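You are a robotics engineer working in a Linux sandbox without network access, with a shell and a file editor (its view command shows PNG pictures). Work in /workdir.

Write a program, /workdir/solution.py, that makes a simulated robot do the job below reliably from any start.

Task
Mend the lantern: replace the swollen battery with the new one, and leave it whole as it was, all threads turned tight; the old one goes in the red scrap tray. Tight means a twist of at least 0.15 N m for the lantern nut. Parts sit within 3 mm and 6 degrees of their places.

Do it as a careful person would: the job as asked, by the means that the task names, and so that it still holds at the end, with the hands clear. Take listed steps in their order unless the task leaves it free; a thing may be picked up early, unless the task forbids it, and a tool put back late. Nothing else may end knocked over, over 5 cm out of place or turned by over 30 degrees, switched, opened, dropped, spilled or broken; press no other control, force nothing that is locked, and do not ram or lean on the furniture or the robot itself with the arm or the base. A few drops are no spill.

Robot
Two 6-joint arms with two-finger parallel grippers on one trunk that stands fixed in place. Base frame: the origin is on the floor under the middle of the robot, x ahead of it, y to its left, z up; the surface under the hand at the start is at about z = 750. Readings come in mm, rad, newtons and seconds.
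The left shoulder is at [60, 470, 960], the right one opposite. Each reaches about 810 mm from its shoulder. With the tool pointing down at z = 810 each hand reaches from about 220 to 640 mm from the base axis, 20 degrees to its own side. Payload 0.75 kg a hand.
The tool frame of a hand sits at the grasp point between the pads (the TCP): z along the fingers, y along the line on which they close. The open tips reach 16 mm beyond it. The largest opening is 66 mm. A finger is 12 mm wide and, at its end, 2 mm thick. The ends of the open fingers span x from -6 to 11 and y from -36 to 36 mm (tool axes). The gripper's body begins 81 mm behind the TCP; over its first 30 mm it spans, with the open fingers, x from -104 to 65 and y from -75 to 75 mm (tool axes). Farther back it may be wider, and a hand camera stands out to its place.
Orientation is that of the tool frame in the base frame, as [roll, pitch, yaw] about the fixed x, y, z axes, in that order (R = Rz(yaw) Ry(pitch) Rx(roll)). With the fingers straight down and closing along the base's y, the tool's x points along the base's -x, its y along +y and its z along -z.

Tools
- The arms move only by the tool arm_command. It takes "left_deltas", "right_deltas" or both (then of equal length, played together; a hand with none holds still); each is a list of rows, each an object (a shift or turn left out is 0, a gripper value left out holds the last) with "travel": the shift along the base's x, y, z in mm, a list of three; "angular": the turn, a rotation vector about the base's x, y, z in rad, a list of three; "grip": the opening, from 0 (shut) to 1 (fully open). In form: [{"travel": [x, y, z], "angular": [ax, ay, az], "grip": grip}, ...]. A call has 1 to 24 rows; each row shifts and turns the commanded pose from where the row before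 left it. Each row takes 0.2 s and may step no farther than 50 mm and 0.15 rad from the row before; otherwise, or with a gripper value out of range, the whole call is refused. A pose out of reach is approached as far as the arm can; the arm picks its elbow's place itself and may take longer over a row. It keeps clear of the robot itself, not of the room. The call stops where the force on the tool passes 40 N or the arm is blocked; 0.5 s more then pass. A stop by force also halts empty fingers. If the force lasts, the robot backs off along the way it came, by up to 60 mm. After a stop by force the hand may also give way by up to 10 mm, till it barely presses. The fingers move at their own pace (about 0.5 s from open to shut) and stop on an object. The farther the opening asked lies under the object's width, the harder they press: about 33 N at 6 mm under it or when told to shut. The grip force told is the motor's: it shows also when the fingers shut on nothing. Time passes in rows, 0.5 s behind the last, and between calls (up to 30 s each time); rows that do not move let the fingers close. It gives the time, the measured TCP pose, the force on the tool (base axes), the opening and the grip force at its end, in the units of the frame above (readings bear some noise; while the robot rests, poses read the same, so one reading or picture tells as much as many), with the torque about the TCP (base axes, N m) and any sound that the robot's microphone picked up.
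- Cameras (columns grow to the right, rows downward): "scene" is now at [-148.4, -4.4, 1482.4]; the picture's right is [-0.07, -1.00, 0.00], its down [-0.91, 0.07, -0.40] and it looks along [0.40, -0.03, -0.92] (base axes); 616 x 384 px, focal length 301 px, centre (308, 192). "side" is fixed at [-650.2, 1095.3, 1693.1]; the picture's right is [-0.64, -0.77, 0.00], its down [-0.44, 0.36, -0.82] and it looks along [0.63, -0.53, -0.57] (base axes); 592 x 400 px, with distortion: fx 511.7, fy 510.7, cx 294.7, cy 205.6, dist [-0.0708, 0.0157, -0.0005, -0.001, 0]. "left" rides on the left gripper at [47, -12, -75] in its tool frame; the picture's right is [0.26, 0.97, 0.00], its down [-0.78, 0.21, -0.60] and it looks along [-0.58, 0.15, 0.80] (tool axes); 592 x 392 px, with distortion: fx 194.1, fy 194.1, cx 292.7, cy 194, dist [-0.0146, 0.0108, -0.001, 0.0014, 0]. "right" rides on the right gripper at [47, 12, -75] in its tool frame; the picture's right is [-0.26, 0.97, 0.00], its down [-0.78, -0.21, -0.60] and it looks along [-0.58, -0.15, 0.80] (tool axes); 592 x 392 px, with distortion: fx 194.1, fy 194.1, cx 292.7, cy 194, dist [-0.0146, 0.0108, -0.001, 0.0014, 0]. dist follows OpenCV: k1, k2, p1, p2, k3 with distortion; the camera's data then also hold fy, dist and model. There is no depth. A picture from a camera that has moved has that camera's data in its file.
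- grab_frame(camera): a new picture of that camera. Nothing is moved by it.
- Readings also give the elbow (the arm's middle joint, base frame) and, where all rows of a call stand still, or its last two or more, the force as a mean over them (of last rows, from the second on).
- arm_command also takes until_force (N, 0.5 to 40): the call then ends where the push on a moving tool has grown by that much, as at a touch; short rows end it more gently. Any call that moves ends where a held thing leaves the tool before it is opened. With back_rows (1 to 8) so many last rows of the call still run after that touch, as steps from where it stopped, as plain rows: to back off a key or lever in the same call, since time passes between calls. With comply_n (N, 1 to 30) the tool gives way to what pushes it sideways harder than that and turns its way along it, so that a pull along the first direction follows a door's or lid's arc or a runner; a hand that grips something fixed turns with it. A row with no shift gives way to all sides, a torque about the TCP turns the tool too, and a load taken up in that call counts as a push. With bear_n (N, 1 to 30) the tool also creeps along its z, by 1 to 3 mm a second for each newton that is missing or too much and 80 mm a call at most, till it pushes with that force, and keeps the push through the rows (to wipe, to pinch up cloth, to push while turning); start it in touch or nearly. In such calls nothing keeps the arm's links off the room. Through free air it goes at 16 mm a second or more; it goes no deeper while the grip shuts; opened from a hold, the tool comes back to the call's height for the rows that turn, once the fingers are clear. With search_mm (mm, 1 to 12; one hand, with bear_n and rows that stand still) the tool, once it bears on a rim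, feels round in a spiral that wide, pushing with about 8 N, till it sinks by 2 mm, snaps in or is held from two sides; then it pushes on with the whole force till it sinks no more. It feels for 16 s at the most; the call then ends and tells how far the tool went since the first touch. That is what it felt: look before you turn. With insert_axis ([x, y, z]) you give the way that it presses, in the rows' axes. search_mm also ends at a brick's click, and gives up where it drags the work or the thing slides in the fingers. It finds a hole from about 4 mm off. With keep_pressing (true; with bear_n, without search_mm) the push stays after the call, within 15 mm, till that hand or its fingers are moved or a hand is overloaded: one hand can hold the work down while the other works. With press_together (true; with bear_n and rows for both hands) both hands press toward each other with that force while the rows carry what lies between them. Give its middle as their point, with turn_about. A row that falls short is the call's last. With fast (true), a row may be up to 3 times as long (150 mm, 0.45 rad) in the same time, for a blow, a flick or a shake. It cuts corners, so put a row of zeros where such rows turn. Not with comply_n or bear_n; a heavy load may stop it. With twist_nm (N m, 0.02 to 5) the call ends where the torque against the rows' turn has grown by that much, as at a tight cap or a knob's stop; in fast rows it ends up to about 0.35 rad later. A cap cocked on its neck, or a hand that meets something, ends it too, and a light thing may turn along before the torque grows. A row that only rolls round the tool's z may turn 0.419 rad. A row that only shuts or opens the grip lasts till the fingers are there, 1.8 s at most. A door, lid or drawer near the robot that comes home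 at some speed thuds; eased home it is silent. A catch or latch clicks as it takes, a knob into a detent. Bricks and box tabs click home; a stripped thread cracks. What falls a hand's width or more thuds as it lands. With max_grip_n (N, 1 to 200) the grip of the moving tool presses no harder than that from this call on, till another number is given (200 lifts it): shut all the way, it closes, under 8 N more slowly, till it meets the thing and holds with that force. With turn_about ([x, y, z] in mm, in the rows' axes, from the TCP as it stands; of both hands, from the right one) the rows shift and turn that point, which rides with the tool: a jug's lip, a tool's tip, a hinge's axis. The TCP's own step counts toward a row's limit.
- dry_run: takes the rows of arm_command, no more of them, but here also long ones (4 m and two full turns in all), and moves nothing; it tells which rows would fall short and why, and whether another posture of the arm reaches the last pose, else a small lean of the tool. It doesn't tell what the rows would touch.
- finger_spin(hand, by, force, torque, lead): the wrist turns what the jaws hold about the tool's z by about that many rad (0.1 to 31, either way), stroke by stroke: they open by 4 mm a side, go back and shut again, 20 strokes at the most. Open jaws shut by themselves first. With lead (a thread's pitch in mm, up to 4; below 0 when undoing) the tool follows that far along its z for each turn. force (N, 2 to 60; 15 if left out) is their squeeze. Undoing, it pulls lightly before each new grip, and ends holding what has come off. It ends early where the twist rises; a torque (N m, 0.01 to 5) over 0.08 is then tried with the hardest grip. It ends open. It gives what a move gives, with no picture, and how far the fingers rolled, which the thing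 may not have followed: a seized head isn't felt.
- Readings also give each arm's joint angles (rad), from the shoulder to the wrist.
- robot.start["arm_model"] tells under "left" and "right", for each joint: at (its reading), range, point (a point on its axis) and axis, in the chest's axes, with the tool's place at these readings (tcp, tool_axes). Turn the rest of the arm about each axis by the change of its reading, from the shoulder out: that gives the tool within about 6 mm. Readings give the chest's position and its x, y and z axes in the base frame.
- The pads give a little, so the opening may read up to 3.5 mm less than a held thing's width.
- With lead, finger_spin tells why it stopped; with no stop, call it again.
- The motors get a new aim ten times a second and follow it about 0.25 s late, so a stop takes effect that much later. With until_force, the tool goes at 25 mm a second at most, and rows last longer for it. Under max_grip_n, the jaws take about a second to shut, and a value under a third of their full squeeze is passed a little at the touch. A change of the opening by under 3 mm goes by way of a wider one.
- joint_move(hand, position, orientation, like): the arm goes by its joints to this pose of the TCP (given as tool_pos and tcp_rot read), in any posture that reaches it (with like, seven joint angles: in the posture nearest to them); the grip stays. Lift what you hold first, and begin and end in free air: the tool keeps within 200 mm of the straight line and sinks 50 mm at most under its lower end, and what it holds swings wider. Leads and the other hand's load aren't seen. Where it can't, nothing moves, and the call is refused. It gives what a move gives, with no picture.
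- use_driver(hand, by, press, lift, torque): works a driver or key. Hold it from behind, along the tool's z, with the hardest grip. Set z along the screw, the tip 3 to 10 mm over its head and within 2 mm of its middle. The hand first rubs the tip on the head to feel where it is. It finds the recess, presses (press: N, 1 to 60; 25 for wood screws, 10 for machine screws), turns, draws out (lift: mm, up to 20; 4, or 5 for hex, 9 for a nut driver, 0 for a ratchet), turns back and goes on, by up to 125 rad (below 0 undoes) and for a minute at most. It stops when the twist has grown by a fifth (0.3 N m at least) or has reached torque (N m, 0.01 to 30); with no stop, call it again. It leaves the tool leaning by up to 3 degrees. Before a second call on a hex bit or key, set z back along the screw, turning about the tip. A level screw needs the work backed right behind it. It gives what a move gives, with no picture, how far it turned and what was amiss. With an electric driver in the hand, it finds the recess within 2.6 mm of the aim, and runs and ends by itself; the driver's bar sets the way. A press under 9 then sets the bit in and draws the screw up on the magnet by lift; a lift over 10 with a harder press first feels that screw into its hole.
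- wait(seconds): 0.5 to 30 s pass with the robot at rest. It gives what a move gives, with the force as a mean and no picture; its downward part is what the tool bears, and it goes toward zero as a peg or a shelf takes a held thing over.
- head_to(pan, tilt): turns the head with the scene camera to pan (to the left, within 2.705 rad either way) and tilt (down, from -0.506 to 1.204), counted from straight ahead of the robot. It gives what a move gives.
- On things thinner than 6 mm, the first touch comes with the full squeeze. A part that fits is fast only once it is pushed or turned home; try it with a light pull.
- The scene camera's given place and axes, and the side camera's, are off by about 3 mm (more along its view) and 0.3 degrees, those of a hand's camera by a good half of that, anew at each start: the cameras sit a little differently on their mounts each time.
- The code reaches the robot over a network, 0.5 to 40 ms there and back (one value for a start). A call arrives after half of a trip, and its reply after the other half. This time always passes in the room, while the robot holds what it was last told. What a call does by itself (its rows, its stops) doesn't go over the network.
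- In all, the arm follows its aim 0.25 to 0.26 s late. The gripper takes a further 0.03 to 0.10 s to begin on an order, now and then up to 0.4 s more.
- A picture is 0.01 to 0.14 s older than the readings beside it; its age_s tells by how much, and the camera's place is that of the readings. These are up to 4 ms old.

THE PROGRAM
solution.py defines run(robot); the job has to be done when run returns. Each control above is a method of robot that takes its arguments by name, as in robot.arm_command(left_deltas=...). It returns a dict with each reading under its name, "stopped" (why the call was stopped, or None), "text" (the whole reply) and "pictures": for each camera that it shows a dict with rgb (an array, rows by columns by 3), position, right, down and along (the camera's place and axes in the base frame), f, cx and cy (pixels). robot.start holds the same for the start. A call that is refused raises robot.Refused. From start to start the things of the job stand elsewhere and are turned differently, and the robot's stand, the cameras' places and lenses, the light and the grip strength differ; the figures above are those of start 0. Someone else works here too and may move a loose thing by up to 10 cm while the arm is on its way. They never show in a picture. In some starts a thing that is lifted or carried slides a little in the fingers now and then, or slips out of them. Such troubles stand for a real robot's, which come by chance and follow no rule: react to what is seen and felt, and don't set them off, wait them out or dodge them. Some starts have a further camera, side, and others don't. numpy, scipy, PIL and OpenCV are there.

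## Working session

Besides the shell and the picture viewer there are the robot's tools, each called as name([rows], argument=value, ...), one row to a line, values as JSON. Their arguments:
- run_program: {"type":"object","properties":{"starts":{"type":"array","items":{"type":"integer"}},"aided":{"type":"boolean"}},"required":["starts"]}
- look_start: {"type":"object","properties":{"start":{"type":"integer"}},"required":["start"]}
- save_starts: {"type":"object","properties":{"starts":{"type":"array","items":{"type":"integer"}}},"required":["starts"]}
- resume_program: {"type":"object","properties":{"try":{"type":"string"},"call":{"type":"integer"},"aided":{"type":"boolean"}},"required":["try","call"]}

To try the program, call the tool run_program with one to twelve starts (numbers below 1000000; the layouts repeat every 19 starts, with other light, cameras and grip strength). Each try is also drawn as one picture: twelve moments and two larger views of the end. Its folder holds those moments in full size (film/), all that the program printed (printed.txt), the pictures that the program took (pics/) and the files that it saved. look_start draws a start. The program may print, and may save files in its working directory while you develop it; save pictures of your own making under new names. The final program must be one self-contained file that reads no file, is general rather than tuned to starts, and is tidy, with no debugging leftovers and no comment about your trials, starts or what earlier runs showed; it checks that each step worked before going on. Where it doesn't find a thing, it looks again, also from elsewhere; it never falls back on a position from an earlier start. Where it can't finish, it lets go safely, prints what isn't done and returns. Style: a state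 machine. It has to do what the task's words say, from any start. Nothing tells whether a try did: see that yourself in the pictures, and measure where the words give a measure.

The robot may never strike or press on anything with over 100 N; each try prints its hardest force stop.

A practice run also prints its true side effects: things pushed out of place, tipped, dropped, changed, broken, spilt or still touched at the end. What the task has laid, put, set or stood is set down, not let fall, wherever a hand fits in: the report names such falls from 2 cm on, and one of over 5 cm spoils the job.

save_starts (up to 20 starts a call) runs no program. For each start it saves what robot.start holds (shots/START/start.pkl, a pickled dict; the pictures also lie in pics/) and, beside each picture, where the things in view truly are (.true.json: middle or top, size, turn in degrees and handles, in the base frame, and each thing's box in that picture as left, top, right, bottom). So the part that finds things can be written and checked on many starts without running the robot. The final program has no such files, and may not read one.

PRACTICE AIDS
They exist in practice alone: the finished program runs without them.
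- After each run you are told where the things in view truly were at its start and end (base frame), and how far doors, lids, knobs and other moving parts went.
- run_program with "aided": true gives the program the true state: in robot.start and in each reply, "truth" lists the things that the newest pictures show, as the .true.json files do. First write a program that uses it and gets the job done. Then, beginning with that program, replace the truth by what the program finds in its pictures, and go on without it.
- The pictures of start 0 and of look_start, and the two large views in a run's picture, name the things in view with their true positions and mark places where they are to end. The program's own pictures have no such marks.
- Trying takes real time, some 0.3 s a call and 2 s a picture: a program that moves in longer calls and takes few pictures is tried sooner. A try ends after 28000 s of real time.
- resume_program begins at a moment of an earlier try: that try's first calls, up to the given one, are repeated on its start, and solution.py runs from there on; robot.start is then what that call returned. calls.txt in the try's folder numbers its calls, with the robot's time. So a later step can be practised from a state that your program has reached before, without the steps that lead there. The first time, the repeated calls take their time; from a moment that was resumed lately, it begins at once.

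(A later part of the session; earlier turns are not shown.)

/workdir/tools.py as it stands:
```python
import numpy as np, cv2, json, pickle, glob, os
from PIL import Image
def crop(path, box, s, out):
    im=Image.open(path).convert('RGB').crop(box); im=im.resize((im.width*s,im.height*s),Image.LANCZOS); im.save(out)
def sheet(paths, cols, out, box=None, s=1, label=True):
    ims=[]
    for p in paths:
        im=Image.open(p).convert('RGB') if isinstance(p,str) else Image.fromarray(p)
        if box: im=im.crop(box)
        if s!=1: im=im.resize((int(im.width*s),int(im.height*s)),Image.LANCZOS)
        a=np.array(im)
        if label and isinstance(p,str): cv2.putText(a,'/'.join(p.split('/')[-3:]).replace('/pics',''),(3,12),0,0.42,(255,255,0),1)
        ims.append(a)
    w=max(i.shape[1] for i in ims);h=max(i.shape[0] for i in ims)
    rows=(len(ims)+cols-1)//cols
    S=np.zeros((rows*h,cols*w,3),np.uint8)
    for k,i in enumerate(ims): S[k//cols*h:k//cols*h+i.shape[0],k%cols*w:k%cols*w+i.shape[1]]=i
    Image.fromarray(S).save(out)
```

View /workdir/v/b.png

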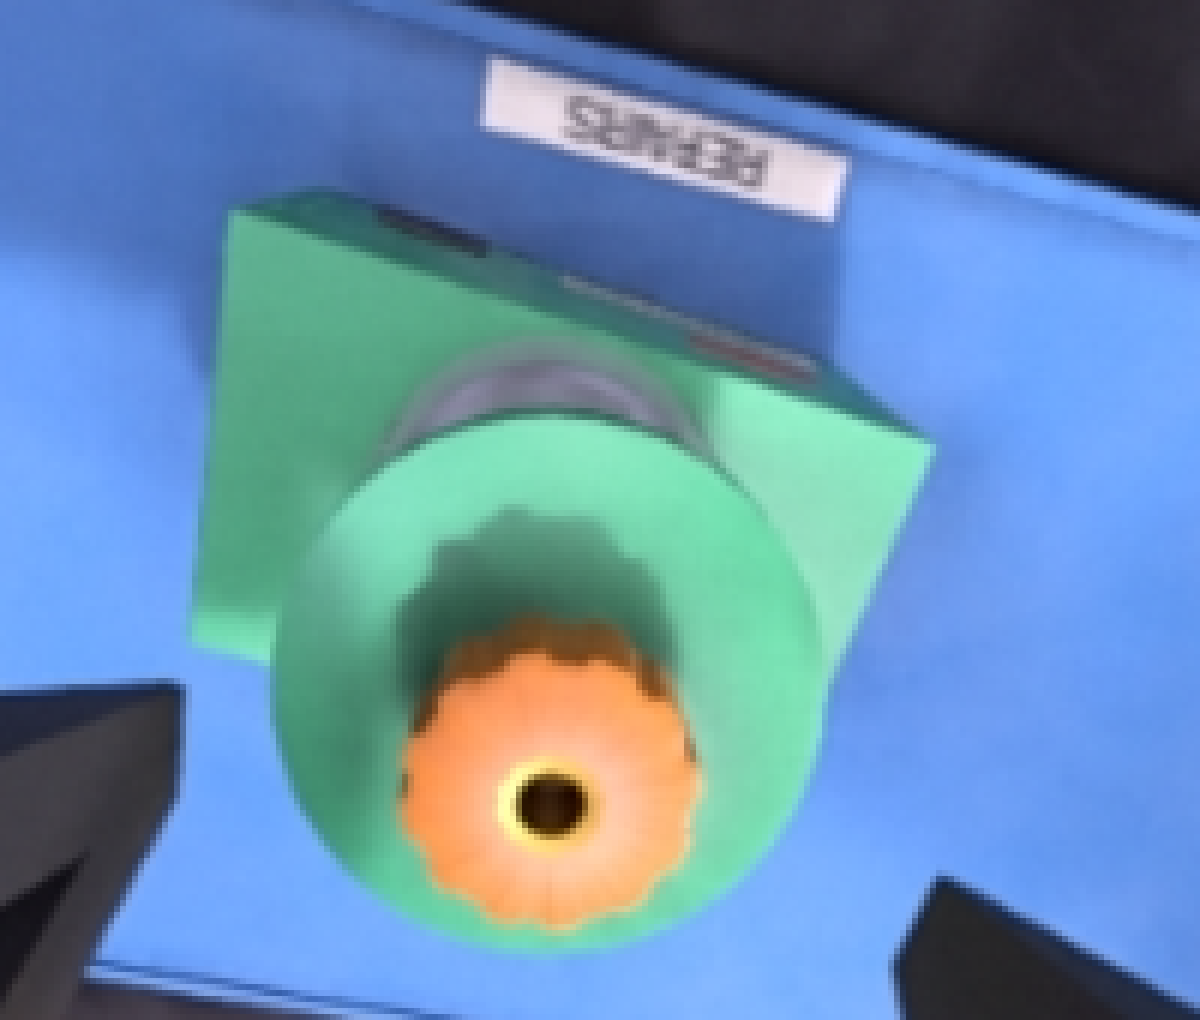

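```bash
cd /workdir; mkdir -p dev; cat > dev/vis.py <<'E'
import numpy as np, cv2
from scipy.spatial.transform import Rotation as Ro
from scipy.ndimage import map_coordinates, gaussian_filter1d
def rot(v): return Ro.from_rotvec(v).as_matrix()
def rotvec(R): return Ro.from_matrix(R).as_rotvec()
def pose(R=None,p=(0,0,0)):
    T=np.eye(4)
    if R is not None: T[:3,:3]=R
    T[:3,3]=p; return T
def flat(x,y,z,yaw): return pose(rot([0,0,yaw]),(x,y,z))
def inv(T): return pose(T[:3,:3].T,-T[:3,:3].T@T[:3,3])
def xf(T,P): return np.asarray(P,float)@T[:3,:3].T+T[:3,3]
def unit(v): v=np.asarray(v,float); return v/np.linalg.norm(v,axis=-1,keepdims=True)
def tool_pose(r,side): return pose(Ro.from_euler('xyz',r[side+'_tcp_rot']).as_matrix(),r[side+'_tool_pos'])
class Pic:
    def __init__(s,d):
        s.rgb=np.asarray(d['rgb']); s.img=s.rgb.astype(np.float32)
        U,_,V=np.linalg.svd(np.column_stack([d['right'],d['down'],d['along']]))
        s.read=pose(U@V,d['position']); s.T=s.read.copy()
        s.K=np.array([[d['f'],0,d['cx']],[0,d.get('fy',d['f']),d['cy']],[0,0,1.]])
        s.dist=np.array(d.get('dist',np.zeros(5)),float)
        s.h,s.w=s.rgb.shape[:2]
    def pix(s,X):
        z=np.maximum(X[...,2],1e-3); x=np.clip(X[...,0]/z,-3,3); y=np.clip(X[...,1]/z,-3,3)
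        k1,k2,p1,p2,k3=s.dist; r=x*x+y*y; g=1+r*(k1+r*(k2+r*k3))
        return np.stack([s.K[0,0]*(x*g+2*p1*x*y+p2*(r+2*x*x))+s.K[0,2]+OFF, s.K[1,1]*(y*g+p1*(r+2*y*y)+2*p2*x*y)+s.K[1,2]+OFF],-1)
    def project(s,P): return s.pix(xf(inv(s.T),P))
    def rays(s,uv):
        n=cv2.undistortPoints(np.asarray(uv,float).reshape(-1,1,2)-OFF,s.K,s.dist).reshape(-1,2)
        return np.column_stack([n,np.ones(len(n))])@s.T[:3,:3].T
    def on_plane(s,uv,z):
        d=s.rays(uv); return s.T[:3,3]+d*((z-s.T[2,3])/d[:,2])[:,None]
OFF=-0.5
def seg(a,b,out,step=4.,trim=1.5):
    a=np.array(a,float);b=np.array(b,float);L=np.linalg.norm(b-a);n=max(2,int(L/step))
    t=np.linspace(trim/L,1-trim/L,n)[:,None]
    return np.hstack([a+(b-a)*t,np.tile((b-a)/L,(n,1)),np.tile(np.array(out,float),(n,1))])
def circle(r,z,n=48,c=(0,0)):
    a=np.arange(n)*2*np.pi/n; o=np.column_stack([np.cos(a),np.sin(a),0*a])
    return np.hstack([o*r+[c[0],c[1],z],np.column_stack([-o[:,1],o[:,0],0*a]),o])
def box_outline(lo,hi,eye,step=4.,inner=False):
    lo=np.array(lo,float);hi=np.array(hi,float);out=[]
    for k in range(3):
        i,j=(k+1)%3,(k+2)%3
        for si in(-1,1):
            for sj in(-1,1):
                a=lo.copy();a[i]=hi[i] if si>0 else lo[i];a[j]=hi[j] if sj>0 else lo[j];b=a.copy();b[k]=hi[k]
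                vi=(eye[i]-a[i])*si>0;vj=(eye[j]-a[j])*sj>0
                if (vi and vj) if inner else (vi!=vj):
                    o=np.zeros(3);o[i]=si;o[j]=sj
                    out.append(seg(a,b,o,step))
    return np.vstack(out) if out else np.zeros((0,9))
def hit_box(P,eye,lo,hi):
    d=eye-P; d=np.where(np.abs(d)<1e-9,1e-9,d)
    a=(np.array(lo)-P)/d;b=(np.array(hi)-P)/d
    t0=np.minimum(a,b).max(1);t1=np.maximum(a,b).min(1)
    return (t1>np.maximum(t0,0))&(t0<1)
def hit_cyl(P,eye,r,z0,z1):
    d=eye-P; dz=np.where(np.abs(d[:,2])<1e-9,1e-9,d[:,2])
    a=(z0-P[:,2])/dz;b=(z1-P[:,2])/dz
    t0=np.maximum(np.minimum(a,b),0);t1=np.minimum(np.maximum(a,b),1)
    t=np.clip(-(P[:,:2]*d[:,:2]).sum(1)/np.maximum((d[:,:2]**2).sum(1),1e-9),t0,t1)
    return (t1>t0)&(np.linalg.norm(P[:,:2]+d[:,:2]*t[:,None],axis=1)<r)
def image_edges(pic,T,E):
    M=inv(pic.T)@T; X=xf(M,E[:,:3]); uv=pic.pix(X)
    t=unit(pic.pix(X+0.05*E[:,3:6]@M[:3,:3].T)-uv+1e-12); n=np.column_stack([t[:,1],-t[:,0]])
    n*=np.where(((pic.pix(X+0.05*E[:,6:9]@M[:3,:3].T)-uv)*n).sum(1)<0,-1,1)[:,None]
    ok=(X[:,2]>10)&(uv[:,0]>3)&(uv[:,0]<pic.w-4)&(uv[:,1]>3)&(uv[:,1]<pic.h-4)
    return X,uv,n,ok
def profiles(pic,uv,n,reach):
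    s=np.arange(-reach-3,reach+3.01,0.5); t=np.column_stack([-n[:,1],n[:,0]]); out=0
    for k in(-1,0,1):
        q=(uv+k*t)[:,None]+s[None,:,None]*n[:,None]
        out=out+cv2.remap(pic.img,q[...,0].astype(np.float32),q[...,1].astype(np.float32),cv2.INTER_LINEAR,borderMode=cv2.BORDER_REPLICATE)
    return s,out/3
def find_edges(pic,uv,n,reach,w,floor):
    s,pr=profiles(pic,uv,n,reach)
    if w is None: g=np.linalg.norm(gaussian_filter1d(pr,1.2,axis=1,order=1),axis=2)*2
    else: g=-gaussian_filter1d(pr@np.array(w,np.float32),1.2,axis=1,order=1)*2
    peak=np.zeros(g.shape,bool); peak[:,1:-1]=(g[:,1:-1]>=g[:,:-2])&(g[:,1:-1]>g[:,2:])
    sc=np.where(peak&(np.abs(s)<=reach),g*np.exp(-0.5*(s/reach)**2),0); k=np.clip(sc.argmax(1),1,len(s)-2); i=np.arange(len(k))
    a,b,c=g[i,k-1],g[i,k],g[i,k+1]
    d=s[k]+0.25*(a-c)/np.minimum(a-2*b+c,-1e-6)
    return d,(sc[i,k]>0)&(b>floor)
E
cat > solution.py <<'E'
import numpy as np, pickle, os, sys, time
sys.path.insert(0,'/workdir/dev')
from vis import *
DOWN=np.diag([-1.,1,-1])
def run(robot):
    log=[]
    st={'r':robot.start}
    cmd={s:tool_pose(robot.start,s) for s in('left','right')}
    def go(side,p,yaw=0,tilt=(0,0),grip=None):
        T=pose(rot([tilt[0],tilt[1],0])@rot([0,0,yaw])@DOWN,p)
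        d=T[:3,3]-cmd[side][:3,3]; a=rotvec(T[:3,:3]@cmd[side][:3,:3].T)
        n=int(max(np.linalg.norm(d)/30,np.linalg.norm(a)/0.14))+1
        row=dict(travel=list(d/n),angular=list(a/n))
        if grip is not None: row['grip']=grip
        st['r']=robot.arm_command(**{side+'_deltas':[row]*n+[dict(travel=[0,0,0])]*(1 if n<24 else 0)}); cmd[side]=T
        r=st['r']; print(side,np.round(p),yaw,tilt,'->',r[side+'_tool_pos'],r[side+'_tcp_rot'],r[side+'_force'],r['stopped'])
    def look(side,tag=''):
        g=robot.grab_frame(camera=side); log.append((tag,side,st['r'],g,cmd[side].copy()))
    T={t['name']:t for t in robot.start['truth']}
    nut=np.array(T['lantern nut']['centre'])
    go('right',[330,-350,1050])
    rng=np.random.default_rng(0)
    for k in range(6):
        go('left',nut+[0,0,60 if k%2 else 130]); look('left','updown')
    for k in range(6):
        go('left',nut+[30*(-1)**k,0,70]);go('left',nut+[0,0,70]); look('left','x')
    for k in range(4):
        go('left',nut+[0,30*(-1)**k,70]);go('left',nut+[0,0,70]); look('left','y')
    for k in range(22):
        go('left',nut+[rng.uniform(-10,130),rng.uniform(-120,100),rng.uniform(40,130)],rng.uniform(-1.3,1.3),rng.uniform(-.12,.12,2)); look('left','rand')
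    go('left',nut+[40,0,100])
    for g in (0.8,0.6,0.4,0.2,0):
        go('left',nut+[40,0,100],grip=g); go('left',nut+[40,0,100],grip=g); look('left','grip')
    go('left',[330,350,1100],grip=1)
    go('right',[330,-50,1000])
    for g in (1,0.8,0.6,0.4,0.2,0):
        go('right',[330,-50,1000],grip=g); go('right',[330,-50,1000],grip=g); look('right','grip')
    pickle.dump((robot.start,log),open('log.pkl','wb'))
E
```

```text
(no output)
```

run_program(starts=[0], aided=true)

```text
start 0: the program ran to its end; ended at 118 s after 123 calls; force stops 0; side effects: none; picture: runs/003_start0/film.png
truly, at the start (base frame, mm): lantern base middle [274.0, 182.0, 830.0], turned -94.0 degrees; new battery middle [277.0, 13.0, 788.0], turned -97.0 degrees; lantern deck middle [275.0, 182.0, 845.0], turned -94.0 degrees; lantern globe middle [275.0, 182.0, 864.0], turned -94.0 degrees; lantern nut middle [275.0, 182.0, 906.0], turned -94.0 degrees; red scrap tray inside top [335.0, -127.0, 754.0], turned -68.0 degrees; red scrap tray middle [335.0, -127.0, 765.0], turned -68.0 degrees; blue repair board middle [319.0, 194.0, 754.0], turned -90.0 degrees; lantern leaflet middle [327.0, 680.0, 883.0], turned -88.0 degrees; tweezers middle [479.0, 72.0, 755.0], turned 76.0 degrees; tweezer leaf middle [481.0, 59.0, 754.0], turned to -0.0 degrees (shut 0.0, open 4.0); driver chip middle [483.0, 180.0, 751.0], turned -50.0 degrees; red probe lead middle [505.0, 162.0, 753.0]; black tester clip middle [546.0, 360.0, 755.0], turned -56.0 degrees; green hook clip lead middle [571.0, 500.0, 752.0]; yellow hook clip lead middle [575.0, 503.0, 752.0]
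truly, at the end (base frame, mm): lantern base middle [274.0, 182.0, 830.0], turned -94.0 degrees; new battery middle [277.0, 13.0, 788.0], turned -97.0 degrees; lantern deck middle [275.0, 182.0, 845.0], turned -94.0 degrees; lantern globe middle [275.0, 182.0, 864.0], turned -94.0 degrees; lantern nut middle [275.0, 182.0, 906.0], turned -94.0 degrees; red scrap tray inside top [335.0, -127.0, 754.0], turned -68.0 degrees; red scrap tray middle [335.0, -127.0, 765.0], turned -68.0 degrees; tweezers middle [479.0, 72.0, 755.0], turned 76.0 degrees; tweezer leaf middle [481.0, 59.0, 754.0], turned to -0.0 degrees (shut 0.0, open 4.0); empty bulb housing middle [550.0, -172.0, 769.0], turned 71.0 degrees; blue repair board middle [319.0, 194.0, 754.0], turned -90.0 degrees; desoldering pump middle [606.0, -75.0, 763.0], turned -173.0 degrees; red probe lead middle [505.0, 162.0, 753.0]; driver chip middle [483.0, 180.0, 751.0], turned -50.0 degrees; red test probe middle [544.0, 146.0, 755.0], turned 97.0 degrees; pump release button middle [644.0, -71.0, 775.0], slid to -0.0 (shut 0.0, open 3.0)
truly, parts that move: tweezer leaf turns from 0 (shut) to 4 (open) degrees: -0 at the start, -0 to -0 on the way, -0 at the end; iron strip switch turns from -12 (shut) to 12 (open) degrees: -12 at the start, -12 to -12 on the way, -12 at the end; pump release button slides from 0 (shut) to 3 (open) mm: -0 at the start, -0 to -0 on the way, -0 at the end
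eft [ 315.  182. 1006.] 0 (0, 0) -> [313.7, 182.3, 995.1] [3.115, -0.011, 3.136] [6.5, -7.0, 0.7] None
left [ 315.  182. 1006.] 0 (0, 0) -> [313.6, 182.3, 995.2] [3.115, -0.011, 3.136] [6.4, -6.9, -0.3] None
left [ 315.  182. 1006.] 0 (0, 0) -> [313.5, 182.4, 995.2] [3.117, -0.011, 3.136] [6.1, -7.3, -0.5] None
left [ 315.  182. 1006.] 0 (0, 0) -> [313.4, 182.6, 995.1] [3.117, -0.011, 3.136] [6.6, -6.5, 0.2] None
left [ 315.  182. 1006.] 0 (0, 0) -> [313.3, 182.6, 995.1] [3.117, -0.011, 3.136] [6.8, -7.5, 0.4] None
left [ 315.  182. 1006.] 0 (0, 0) -> [313.2, 182.7, 995.2] [3.117, -0.011, 3.136] [7.0, -5.8, 1.2] None
left [ 315.  182. 1006.] 0 (0, 0) -> [313.1, 182.7, 995.3] [3.117, -0.011, 3.136] [3.9, -5.7, -1.2] None
left [ 315.  182. 1006.] 0 (0, 0) -> [313.1, 182.8, 995.4] [3.117, -0.011, 3.136] [4.6, -4.9, -0.9] None
left [ 315.  182. 1006.] 0 (0, 0) -> [313.1, 182.8, 995.5] [3.117, -0.011, 3.136] [5.2, -5.7, -1.6] None
left [ 315.  182. 1006.] 0 (0, 0) -> [313.0, 182.8, 995.6] [3.117, -0.011, 3.136] [4.1, -5.4, -0.4] None
left [ 330  350 1100] 0 (0, 0) -> [328.7, 351.5, 1087.8] [3.13, -0.021, -3.138] [2.2, -2.0, -5.7] None
right [ 330  -50 1000] 0 (0, 0) -> [328.1, -53.1, 1007.0] [3.131, 0.002, -3.141] [-8.2, -13.1, -5.0] None
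right [ 330  -50 1000] 0 (0, 0) -> [328.1, -53.0, 1007.0] [3.131, 0.002, -3.141] [-7.4, -11.2, -4.6] None
right [ 330  -50 1000] 0 (0, 0) -> [328.1, -52.8, 1007.1] [3.131, 0.002, -3.141] [-7.3, -11.8, -3.6] None
right [ 330  -50 1000] 0 (0, 0) -> [328.2, -52.6, 1007.0] [3.131, 0.002, -3.141] [-0.8, -1.5, 1.5] None
right [ 330  -50 1000] 0 (0, 0) -> [328.1, -52.3, 1006.5] [3.131, 0.002, -3.141] [-1.0, -0.5, 1.1] None
right [ 330  -50 1000] 0 (0, 0) -> [328.4, -52.2, 1006.5] [3.133, 0.004, -3.141] [-7.2, -12.3, -3.9] None
right [ 330  -50 1000] 0 (0, 0) -> [328.4, -52.1, 1006.5] [3.133, 0.004, -3.141] [-6.1, -11.2, -4.5] None
right [ 330  -50 1000] 0 (0, 0) -> [328.5, -52.4, 1005.2] [3.133, 0.004, -3.141] [3.0, 4.8, 4.2] None
right [ 330  -50 1000] 0 (0, 0) -> [328.4, -52.4, 1005.0] [3.133, 0.004, -3.141] [2.9, 4.1, 4.1] None
right [ 330  -50 1000] 0 (0, 0) -> [328.4, -52.4, 1004.8] [3.133, 0.004, -3.14] [1.7, 2.4, 2.8] None
right [ 330  -50 1000] 0 (0, 0) -> [328.3, -52.4, 1004.7] [3.133, 0.002, -3.14] [1.8, 2.7, 2.3] None
right [ 330  -50 1000] 0 (0, 0) -> [328.3, -52.3, 1004.7] [3.133, 0.002, -3.14] [-2.4, -4.5, -1.2] None
right [ 330  -50 1000] 0 (0, 0) -> [328.3, -52.3, 1004.7] [3.133, 0.002, -3.14] [-2.2, -4.1, -1.2] None
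```

```bash
cd /workdir; head -50 runs/003_start0/printed.txt | cut -c1-170
cat > dev/fit1.py <<'E'
import sys; sys.path.insert(0,'/workdir/dev'); sys.path.insert(0,'/workdir')
from vis import *
import pickle
from tools import sheet
start,log=pickle.load(open(sys.argv[1],'rb'))
T={t['name']:t for t in start['truth']}
b=T['blue repair board']; Tb=flat(*b['centre'][:2],756,np.radians(b['yaw']))
l=T['lantern nut']; Tl=flat(*l['centre'][:2],756,np.radians(l['yaw']))
def dark_out(pic,uv,n): return None
def model(pic):
    eye=xf(inv(Tb),pic.T[:3,3]); E=box_outline([-210,-105,-6],[210,105,3],eye,8)
    out=[(Tb,E,(-0.7,0,0.7),12)]
    eye=xf(inv(Tl),pic.T[:3,3])
    E=box_outline([-50,-29,0],[50,29,74],eye,3); E=E[~hit_cyl(E[:,:3],eye,31,74,142)]
    out.append((Tl,E,(0,1,-1),8))
    E=circle(29,136); E=E[~hit_cyl(E[:,:3],eye,15,142,158)]; E=E[~hit_box(eye+(E[:,:3]-eye)*6,eye,[-52,-31,0],[52,31,76])]
    out.append((Tl,E,(0,1,-1),8))
    E=circle(3,158,12); out.append((Tl,E,(-1,0,0),8))
    return out
def fit(pic):
    for reach in (16,12,8,5,3,2,2):
        H=np.diag(1/np.array([.06,.06,.06,15,15,15.])**2); rows=[];res=[];dbg=[]
        for Tm,E,w,fl in model(pic):
            if not len(E): continue
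            X,uv,n,ok=image_edges(pic,Tm,E)
            d,f=find_edges(pic,uv,n,reach,w,fl*0.5); ok&=f
            G=np.stack([((pic.pix(X+0.01*np.eye(3)[k])-uv)*n).sum(1)/0.01 for k in range(3)],1)
            rows.append(np.hstack([np.cross(X,G),G])[ok]);res.append(d[ok]);dbg.append((uv[ok],n[ok],d[ok]))
        J=np.vstack(rows);r=np.concatenate(res);x=np.zeros(6)
        for it in range(10):
            e=r-J@x; c=max(reach*0.3*(0.85**it),0.4); wt=1/(1+(e/c)**2)**2/(c*c)
            x=np.linalg.solve(H+J.T@(J*wt[:,None]),J.T@(wt*r))
        pic.T=pic.T@inv(pose(rot(x[:3]),x[3:]))
    return dbg,e
ims=[];out=[]
for tag,side,r,g,cmd in log:
    pic=Pic(g['pictures'][side]); 
    if side!='left': continue
    dbg,e=fit(pic)
    tool=tool_pose(r,side); true=pic.T@inv(pic.read)@tool
    print(tag,np.round(tool[:3,3]),'dp',np.round(true[:3,3]-tool[:3,3],1),'drot',np.round(np.degrees(rotvec(true[:3,:3]@tool[:3,:3].T)),2),len(e),np.round(np.median(abs(e)),2),(abs(e)<.5).mean().round(2))
    out.append((tag,r,tool,true,(abs(e)<.5).mean()))
    im=cv2.resize(pic.rgb,None,fx=2,fy=2,interpolation=cv2.INTER_CUBIC)
    for uv,n,d in dbg:
        for q,dd in zip(uv,d): cv2.circle(im,tuple(np.round(q*2+.5).astype(int)),1,(255,255,0) if abs(dd)<.6 else (255,0,0),-1)
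    ims.append(im[:450,150:1100])
sheet([ims[i] for i in (0,1,17,18,19,20)],2,'/workdir/v/a.png')
pickle.dump((start['arm_model'],out),open('/workdir/dev/sweep.pkl','wb'))
E
python3 dev/fit1.py runs/003_start0/log.pkl
```

```text
right [ 330 -350 1050] 0 (0, 0) -> [332.5, -349.1, 1054.6] [3.135, -0.012, 3.14] [7.5, 5.3, 1.4] None
left [ 275.  182. 1036.] 0 (0, 0) -> [271.1, 186.1, 1037.5] [3.13, 0.002, 3.14] [-4.4, 8.8, -2.3] None
left [275. 182. 966.] 0 (0, 0) -> [273.0, 183.8, 971.7] [3.14, 0.01, 3.14] [0.2, -0.6, 3.6] None
left [ 275.  182. 1036.] 0 (0, 0) -> [273.7, 182.4, 1024.4] [3.108, -0.014, 3.141] [1.4, -0.8, -5.5] None
left [275. 182. 966.] 0 (0, 0) -> [272.3, 183.8, 970.9] [3.14, 0.01, 3.141] [0.9, 0.6, 4.0] None
left [ 275.  182. 1036.] 0 (0, 0) -> [273.2, 182.4, 1023.2] [3.106, -0.014, 3.141] [0.0, -1.0, -5.9] None
left [275. 182. 966.] 0 (0, 0) -> [272.6, 183.4, 971.3] [3.14, 0.011, 3.14] [0.4, -0.8, 4.7] None
left [305. 182. 976.] 0 (0, 0) -> [300.4, 185.0, 977.1] [3.137, 0.007, -3.141] [-7.0, 7.1, -3.3] None
left [275. 182. 976.] 0 (0, 0) -> [273.6, 183.7, 968.7] [3.112, -0.01, 3.141] [6.8, -8.9, 1.4] None
left [245. 182. 976.] 0 (0, 0) -> [244.0, 183.5, 968.7] [3.112, -0.009, 3.141] [7.4, -9.0, 1.0] None
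left [275. 182. 976.] 0 (0, 0) -> [270.9, 184.7, 976.5] [3.134, 0.007, 3.142] [-6.5, 7.5, -2.6] None
left [305. 182. 976.] 0 (0, 0) -> [300.7, 183.2, 975.7] [3.136, 0.007, -3.142] [-6.1, 5.7, -2.1] None
left [275. 182. 976.] 0 (0, 0) -> [274.0, 182.9, 967.4] [3.112, -0.01, 3.142] [6.5, -8.2, 1.8] None
left [245. 182. 976.] 0 (0, 0) -> [243.5, 181.5, 968.3] [3.112, -0.007, 3.14] [6.4, -8.8, 0.2] None
left [275. 182. 976.] 0 (0, 0) -> [270.1, 184.0, 976.0] [3.134, 0.007, 3.141] [-5.6, 6.7, -3.1] None
left [305. 182. 976.] 0 (0, 0) -> [301.0, 184.9, 976.2] [3.136, 0.007, 3.142] [-7.0, 6.8, -2.9] None
left [275. 182. 976.] 0 (0, 0) -> [275.1, 183.7, 967.9] [3.112, -0.01, 3.142] [7.0, -8.3, 0.2] None
left [245. 182. 976.] 0 (0, 0) -> [244.7, 183.9, 969.1] [3.11, -0.009, 3.14] [6.1, -9.1, 1.7] None
left [275. 182. 976.] 0 (0, 0) -> [271.4, 184.6, 975.9] [3.135, 0.007, 3.141] [-6.2, 7.0, -4.1] None
left [275. 212. 976.] 0 (0, 0) -> [274.6, 212.2, 969.3] [3.114, -0.011, -3.142] [6.3, -8.8, 0.5] None
left [275. 182. 976.] 0 (0, 0) -> [273.9, 185.6, 977.6] [3.135, 0.007, 3.141] [-4.5, 7.9, -2.5] None
left [275. 152. 976.] 0 (0, 0) -> [273.9, 156.2, 976.8] [3.135, 0.007, 3.14] [-5.6, 8.6, -2.9] None
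left [275. 182. 976.] 0 (0, 0) -> [272.9, 181.6, 968.7] [3.112, -0.01, 3.142] [5.3, -9.8, 0.8] None
left [275. 212. 976.] 0 (0, 0) -> [274.2, 211.8, 970.2] [3.114, -0.01, 3.142] [6.6, -8.5, 1.4] None
left [275. 182. 976.] 0 (0, 0) -> [274.1, 185.5, 978.1] [3.135, 0.007, -3.141] [-4.7, 8.0, -3.4] None
left [275. 152. 976.] 0 (0, 0) -> [273.4, 155.1, 977.3] [3.135, 0.007, 3.14] [-5.0, 7.4, -3.8] None
left [275. 182. 976.] 0 (0, 0) -> [273.8, 181.7, 968.1] [3.11, -0.01, -3.141] [5.8, -9.3, 1.9] None
left [354. 121. 950.] -1.2570281476258245 [0.07518486 0.09906134] -> [351.0, 121.7, 949.6] [-3.068, -0.096, 1.881] [-8.5, 9.7, -3.4] None
left [350. 222. 995.] 1.1311883018481976 [ 0.07580485 -0.11934276] -> [350.5, 220.2, 985.0] [-3.096, 0.143, -2.014] [6.1, -7.0, -0.5] None
left [ 385.   69. 1012.] -0.8432953864333466 [0.08716294 0.00995069] -> [384.7, 71.5, 1010.0] [3.087, -0.075, 2.307] [-11.0, 14.2, -6.9] None
left [307. 155. 949.] -0.9768634811011339 [0.04094986 0.03532548] -> [304.9, 157.1, 935.6] [-3.134, -0.08, 2.169] [7.0, -10.2, -0.5] None
left [ 351.  146. 1036.] 1.250171880818198 [0.04453008 0.03611023] -> [349.0, 148.1, 1036.3] [3.082, 0.05, -1.902] [-8.0, 8.4, -5.2] None
left [361. 148. 958.] 0.5758696845046125 [ 0.00608504 -0.04554195] -> [359.0, 147.8, 954.2] [3.136, 0.051, -2.567] [3.6, -5.4, 2.0] None
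left [ 333.  258. 1030.] -0.3697324885564174 [ 0.01716716 -0.04275135] -> [334.3, 255.4, 1023.7] [3.102, 0.024, 2.773] [7.3, -7.5, 0.8] None
left [348. 136. 981.] 1.0147133152124599 [-0.06548218  0.02956491] -> [345.4, 140.4, 981.2] [3.135, -0.049, -2.131] [-7.1, 9.2, -2.2] None
left [ 277.  245. 1017.] -0.6776394482183244 [ 0.09035622 -0.10594367] -> [276.4, 244.6, 1011.2] [3.0, 0.005, 2.468] [6.5, -7.9, 2.1] None
left [312.  95. 987.] 0.7704431027469651 [-0.06464587 -0.10751489] -> [310.6, 99.7, 985.6] [-3.037, 0.049, -2.368] [-4.4, 7.6, -1.4] None
left [322. 106. 954.] 0.2088642035658117 [-0.04831293  0.04127877] -> [318.5, 108.6, 954.4] [-3.115, -0.04, -2.93] [-6.5, 8.5, -1.9] None
left [293. 269. 979.] -1.0257122731174033 [0.03098596 0.10251709] -> [292.6, 268.8, 971.2] [-3.063, -0.091, 2.116] [7.9, -6.7, -0.6] None
left [327. 272. 991.] -0.19440557539240366 [0.02885123 0.11882316] -> [322.9, 273.9, 990.8] [3.135, -0.115, 2.939] [-8.2, 4.8, -1.3] None
left [ 398.  163. 1014.] -0.006700991732190742 [0.00703492 0.06858857] -> [395.3, 167.2, 1013.1] [3.128, -0.064, 3.136] [-8.8, 9.2, -4.4] None
left [ 323.  224. 1010.] 1.1233551851947834 [-0.09241617  0.05496363] -> [321.9, 224.3, 1000.8] [3.096, -0.082, -2.019] [6.3, -6.4, 0.7] None
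left [395. 275. 947.] 0.9454642346384972 [0.11548681 0.10973044] -> [390.4, 277.7, 946.5] [2.976, 0.042, -2.199] [-9.3, 4.6, -1.7] None
left [ 286.  276. 1026.] 0.8381719516119832 [-0.0048029 -0.0642305] -> [288.0, 276.8, 1020.9] [-3.117, 0.051, -2.299] [8.0, -5.6, 1.1] None
left [377. 265. 970.] 0.10122945981768594 [-0.01373932  0.10344416] -> [372.7, 267.5, 970.0] [3.14, -0.094, -3.039] [-8.7, 4.9, -2.5] None
left [ 271.  223. 1001.] -1.2262500507048453 [ 0.05261275 -0.11616198] -> [268.9, 224.4, 992.8] [3.026, -0.031, 1.922] [7.6, -8.0, 1.5] None
left [ 371.  175. 1030.] -1.1281855085174057 [ 0.08191615 -0.1039944 ] -> [365.1, 177.3, 1026.7] [3.016, -0.024, 2.011] [-7.5, 7.6, -4.0] None
left [ 313.  157. 1033.] 0.1618027897939882 [-0.0578725  -0.06199783] -> [312.6, 157.7, 1020.4] [-3.112, 0.045, -2.98] [8.0, -9.1, 3.1] None
left [389. 112. 957.] -0.5503400317802982 [0.02066954 0.01298172] -> [384.3, 115.3, 953.0] [3.129, -0.021, 2.592] [-9.8, 9.2, -2.3] None
left [ 315.  182. 1006.] 0 (0, 0) -> [314.0, 182.1, 995.1] [3.117, -0.011, 3.138] [8.7, -9.1, -0.2] None
updown [ 271.  186. 1038.] dp [ 2.  -1.  -0.7] drot [ 1.36 -1.18 -2.04] 274 0.19 0.73
updown [273. 184. 972.] dp [ 1.7 -1.2 -0.9] drot [ 1.32 -1.26 -2.47] 251 0.22 0.84
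updown [ 274.  182. 1024.] dp [ 2.  -0.7 -0.7] drot [ 1.3  -1.14 -2.14] 266 0.18 0.76
updown [272. 184. 971.] dp [ 1.7 -1.  -1. ] drot [ 1.31 -1.27 -2.46] 252 0.22 0.84
updown [ 273.  182. 1023.] dp [ 2.1 -0.7 -0.4] drot [ 1.3  -1.15 -2.19] 271 0.2 0.74
updown [273. 183. 971.] dp [ 1.8 -1.1 -0.6] drot [ 1.31 -1.25 -2.49] 250 0.19 0.83
x [274. 184. 969.] dp [ 1.6 -0.9 -0.7] drot [ 1.32 -1.22 -2.46] 249 0.2 0.8
x [271. 185. 976.] dp [ 1.6 -1.2 -0.6] drot [ 1.3  -1.26 -2.45] 254 0.2 0.83
x [274. 183. 967.] dp [ 1.7 -1.2 -0.7] drot [ 1.3  -1.23 -2.47] 250 0.21 0.78
x [270. 184. 976.] dp [ 1.7 -0.9 -0.5] drot [ 1.3  -1.24 -2.45] 257 0.21 0.84
x [275. 184. 968.] dp [ 1.8 -1.  -0.8] drot [ 1.34 -1.26 -2.44] 248 0.2 0.79
x [271. 185. 976.] dp [ 1.6 -0.8 -0.6] drot [ 1.3  -1.27 -2.45] 254 0.2 0.82
y [274. 186. 978.] dp [ 1.6 -0.9 -0.5] drot [ 1.34 -1.26 -2.43] 255 0.22 0.79
y [273. 182. 969.] dp [ 1.7 -0.9 -0.6] drot [ 1.31 -1.21 -2.47] 250 0.19 0.79
y [274. 186. 978.] dp [ 1.6 -1.  -0.7] drot [ 1.34 -1.27 -2.45] 254 0.21 0.82
y [274. 182. 968.] dp [ 1.7 -1.1 -0.8] drot [ 1.35 -1.22 -2.46] 250 0.2 0.78
rand [351. 122. 950.] dp [ 4.3 -1.1 -1.3] drot [ 1.52 -0.25 -2.11] 151 0.05 0.93
rand [350. 220. 985.] dp [ 4.7 -1.6 -0.6] drot [ 1.56 -0.69 -2.07] 145 0.08 0.93
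rand [ 385.   72. 1010.] dp [ 2.7 -0.3 -1.6] drot [ 1.23 -0.42 -1.41] 76 0.03 0.96
rand [305. 157. 936.] dp [ 2.8 -0.5 -0.3] drot [ 1.49 -0.66 -2.24] 171 0.13 0.78
rand [ 349.  148. 1036.] dp [ 4.3 -2.7 -1.9] drot [ 1.59 -0.82 -1.65] 238 0.17 0.84
rand [359. 148. 954.] dp [ 2.9 -2.8 -1.8] drot [ 1.67 -0.86 -2.  ] 166 0.09 0.83
rand [ 334.  255. 1024.] dp [ 3.8  1.5 -0.8] drot [ 1.41 -0.51 -1.95] 152 0.09 0.91
rand [345. 140. 981.] dp [ 4.5 -2.8 -1.6] drot [ 1.52 -0.62 -1.99] 225 0.15 0.88
rand [ 276.  245. 1011.] dp [ 3.1  0.1 -0.7] drot [ 1.54 -1.03 -1.96] 241 0.12 0.83
rand [311. 100. 986.] dp [ 2.1 -2.  -0.8] drot [ 1.16 -1.35 -2.08] 225 0.14 0.79
rand [318. 109. 954.] dp [ 1.3 -3.2 -2.5] drot [ 1.58 -1.13 -2.25] 217 0.16 0.87
rand [293. 269. 971.] dp [ 4.1  2.1 -0.9] drot [ 1.42 -0.42 -2.35] 217 0.08 0.93
rand [323. 274. 991.] dp [ 3.9  2.2 -1. ] drot [ 1.24 -0.41 -2.12] 230 0.11 0.88
rand [ 395.  167. 1013.] dp [ 4.1 -1.1 -1.8] drot [ 1.46 -0.29 -1.77] 157 0.15 0.93
rand [ 322.  224. 1001.] dp [ 3.9 -0.8 -2. ] drot [ 1.62 -0.9  -1.98] 196 0.13 0.9
rand [390. 278. 946.] dp [ 3.4 -0.4 -0.4] drot [ 1.4  -0.5  -2.26] 67 0.05 1.0
rand [ 288.  277. 1021.] dp [ 4.1 -1.1 -0.4] drot [ 1.69 -0.95 -1.95] 119 0.07 1.0
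rand [373. 268. 970.] dp [ 3.1 -0.6 -0.3] drot [ 1.55 -0.25 -2.17] 115 0.06 0.96
rand [269. 224. 993.] dp [ 3.3  0.4 -0.8] drot [ 1.42 -1.05 -2.15] 211 0.1 0.77
rand [ 365.  177. 1027.] dp [ 5.3 -0.7 -1. ] drot [ 1.63 -0.25 -1.79] 183 0.1 0.9
rand [ 313.  158. 1020.] dp [ 2.6 -0.8 -0.8] drot [ 1.33 -1.06 -1.98] 187 0.09 0.95
rand [384. 115. 953.] dp [ 1.6 -3.2 -1.6] drot [ 1.85 -0.79 -1.9 ] 70 0.03 0.99
grip [314. 182. 995.] dp [ 2.9 -0.8 -0.4] drot [ 1.36 -0.85 -2.11] 192 0.11 0.93
grip [313. 183. 995.] dp [ 3.  -0.8 -0.4] drot [ 1.36 -0.84 -2.1 ] 192 0.1 0.92
grip [313. 183. 995.] dp [ 3.  -0.7 -0.4] drot [ 1.37 -0.85 -2.1 ] 196 0.11 0.91
grip [313. 183. 995.] dp [ 2.8 -0.4 -0.4] drot [ 1.34 -0.86 -2.12] 196 0.09 0.92
grip [313. 183. 996.] dp [ 2.9 -0.5 -0.4] drot [ 1.34 -0.85 -2.12] 197 0.1 0.93
```

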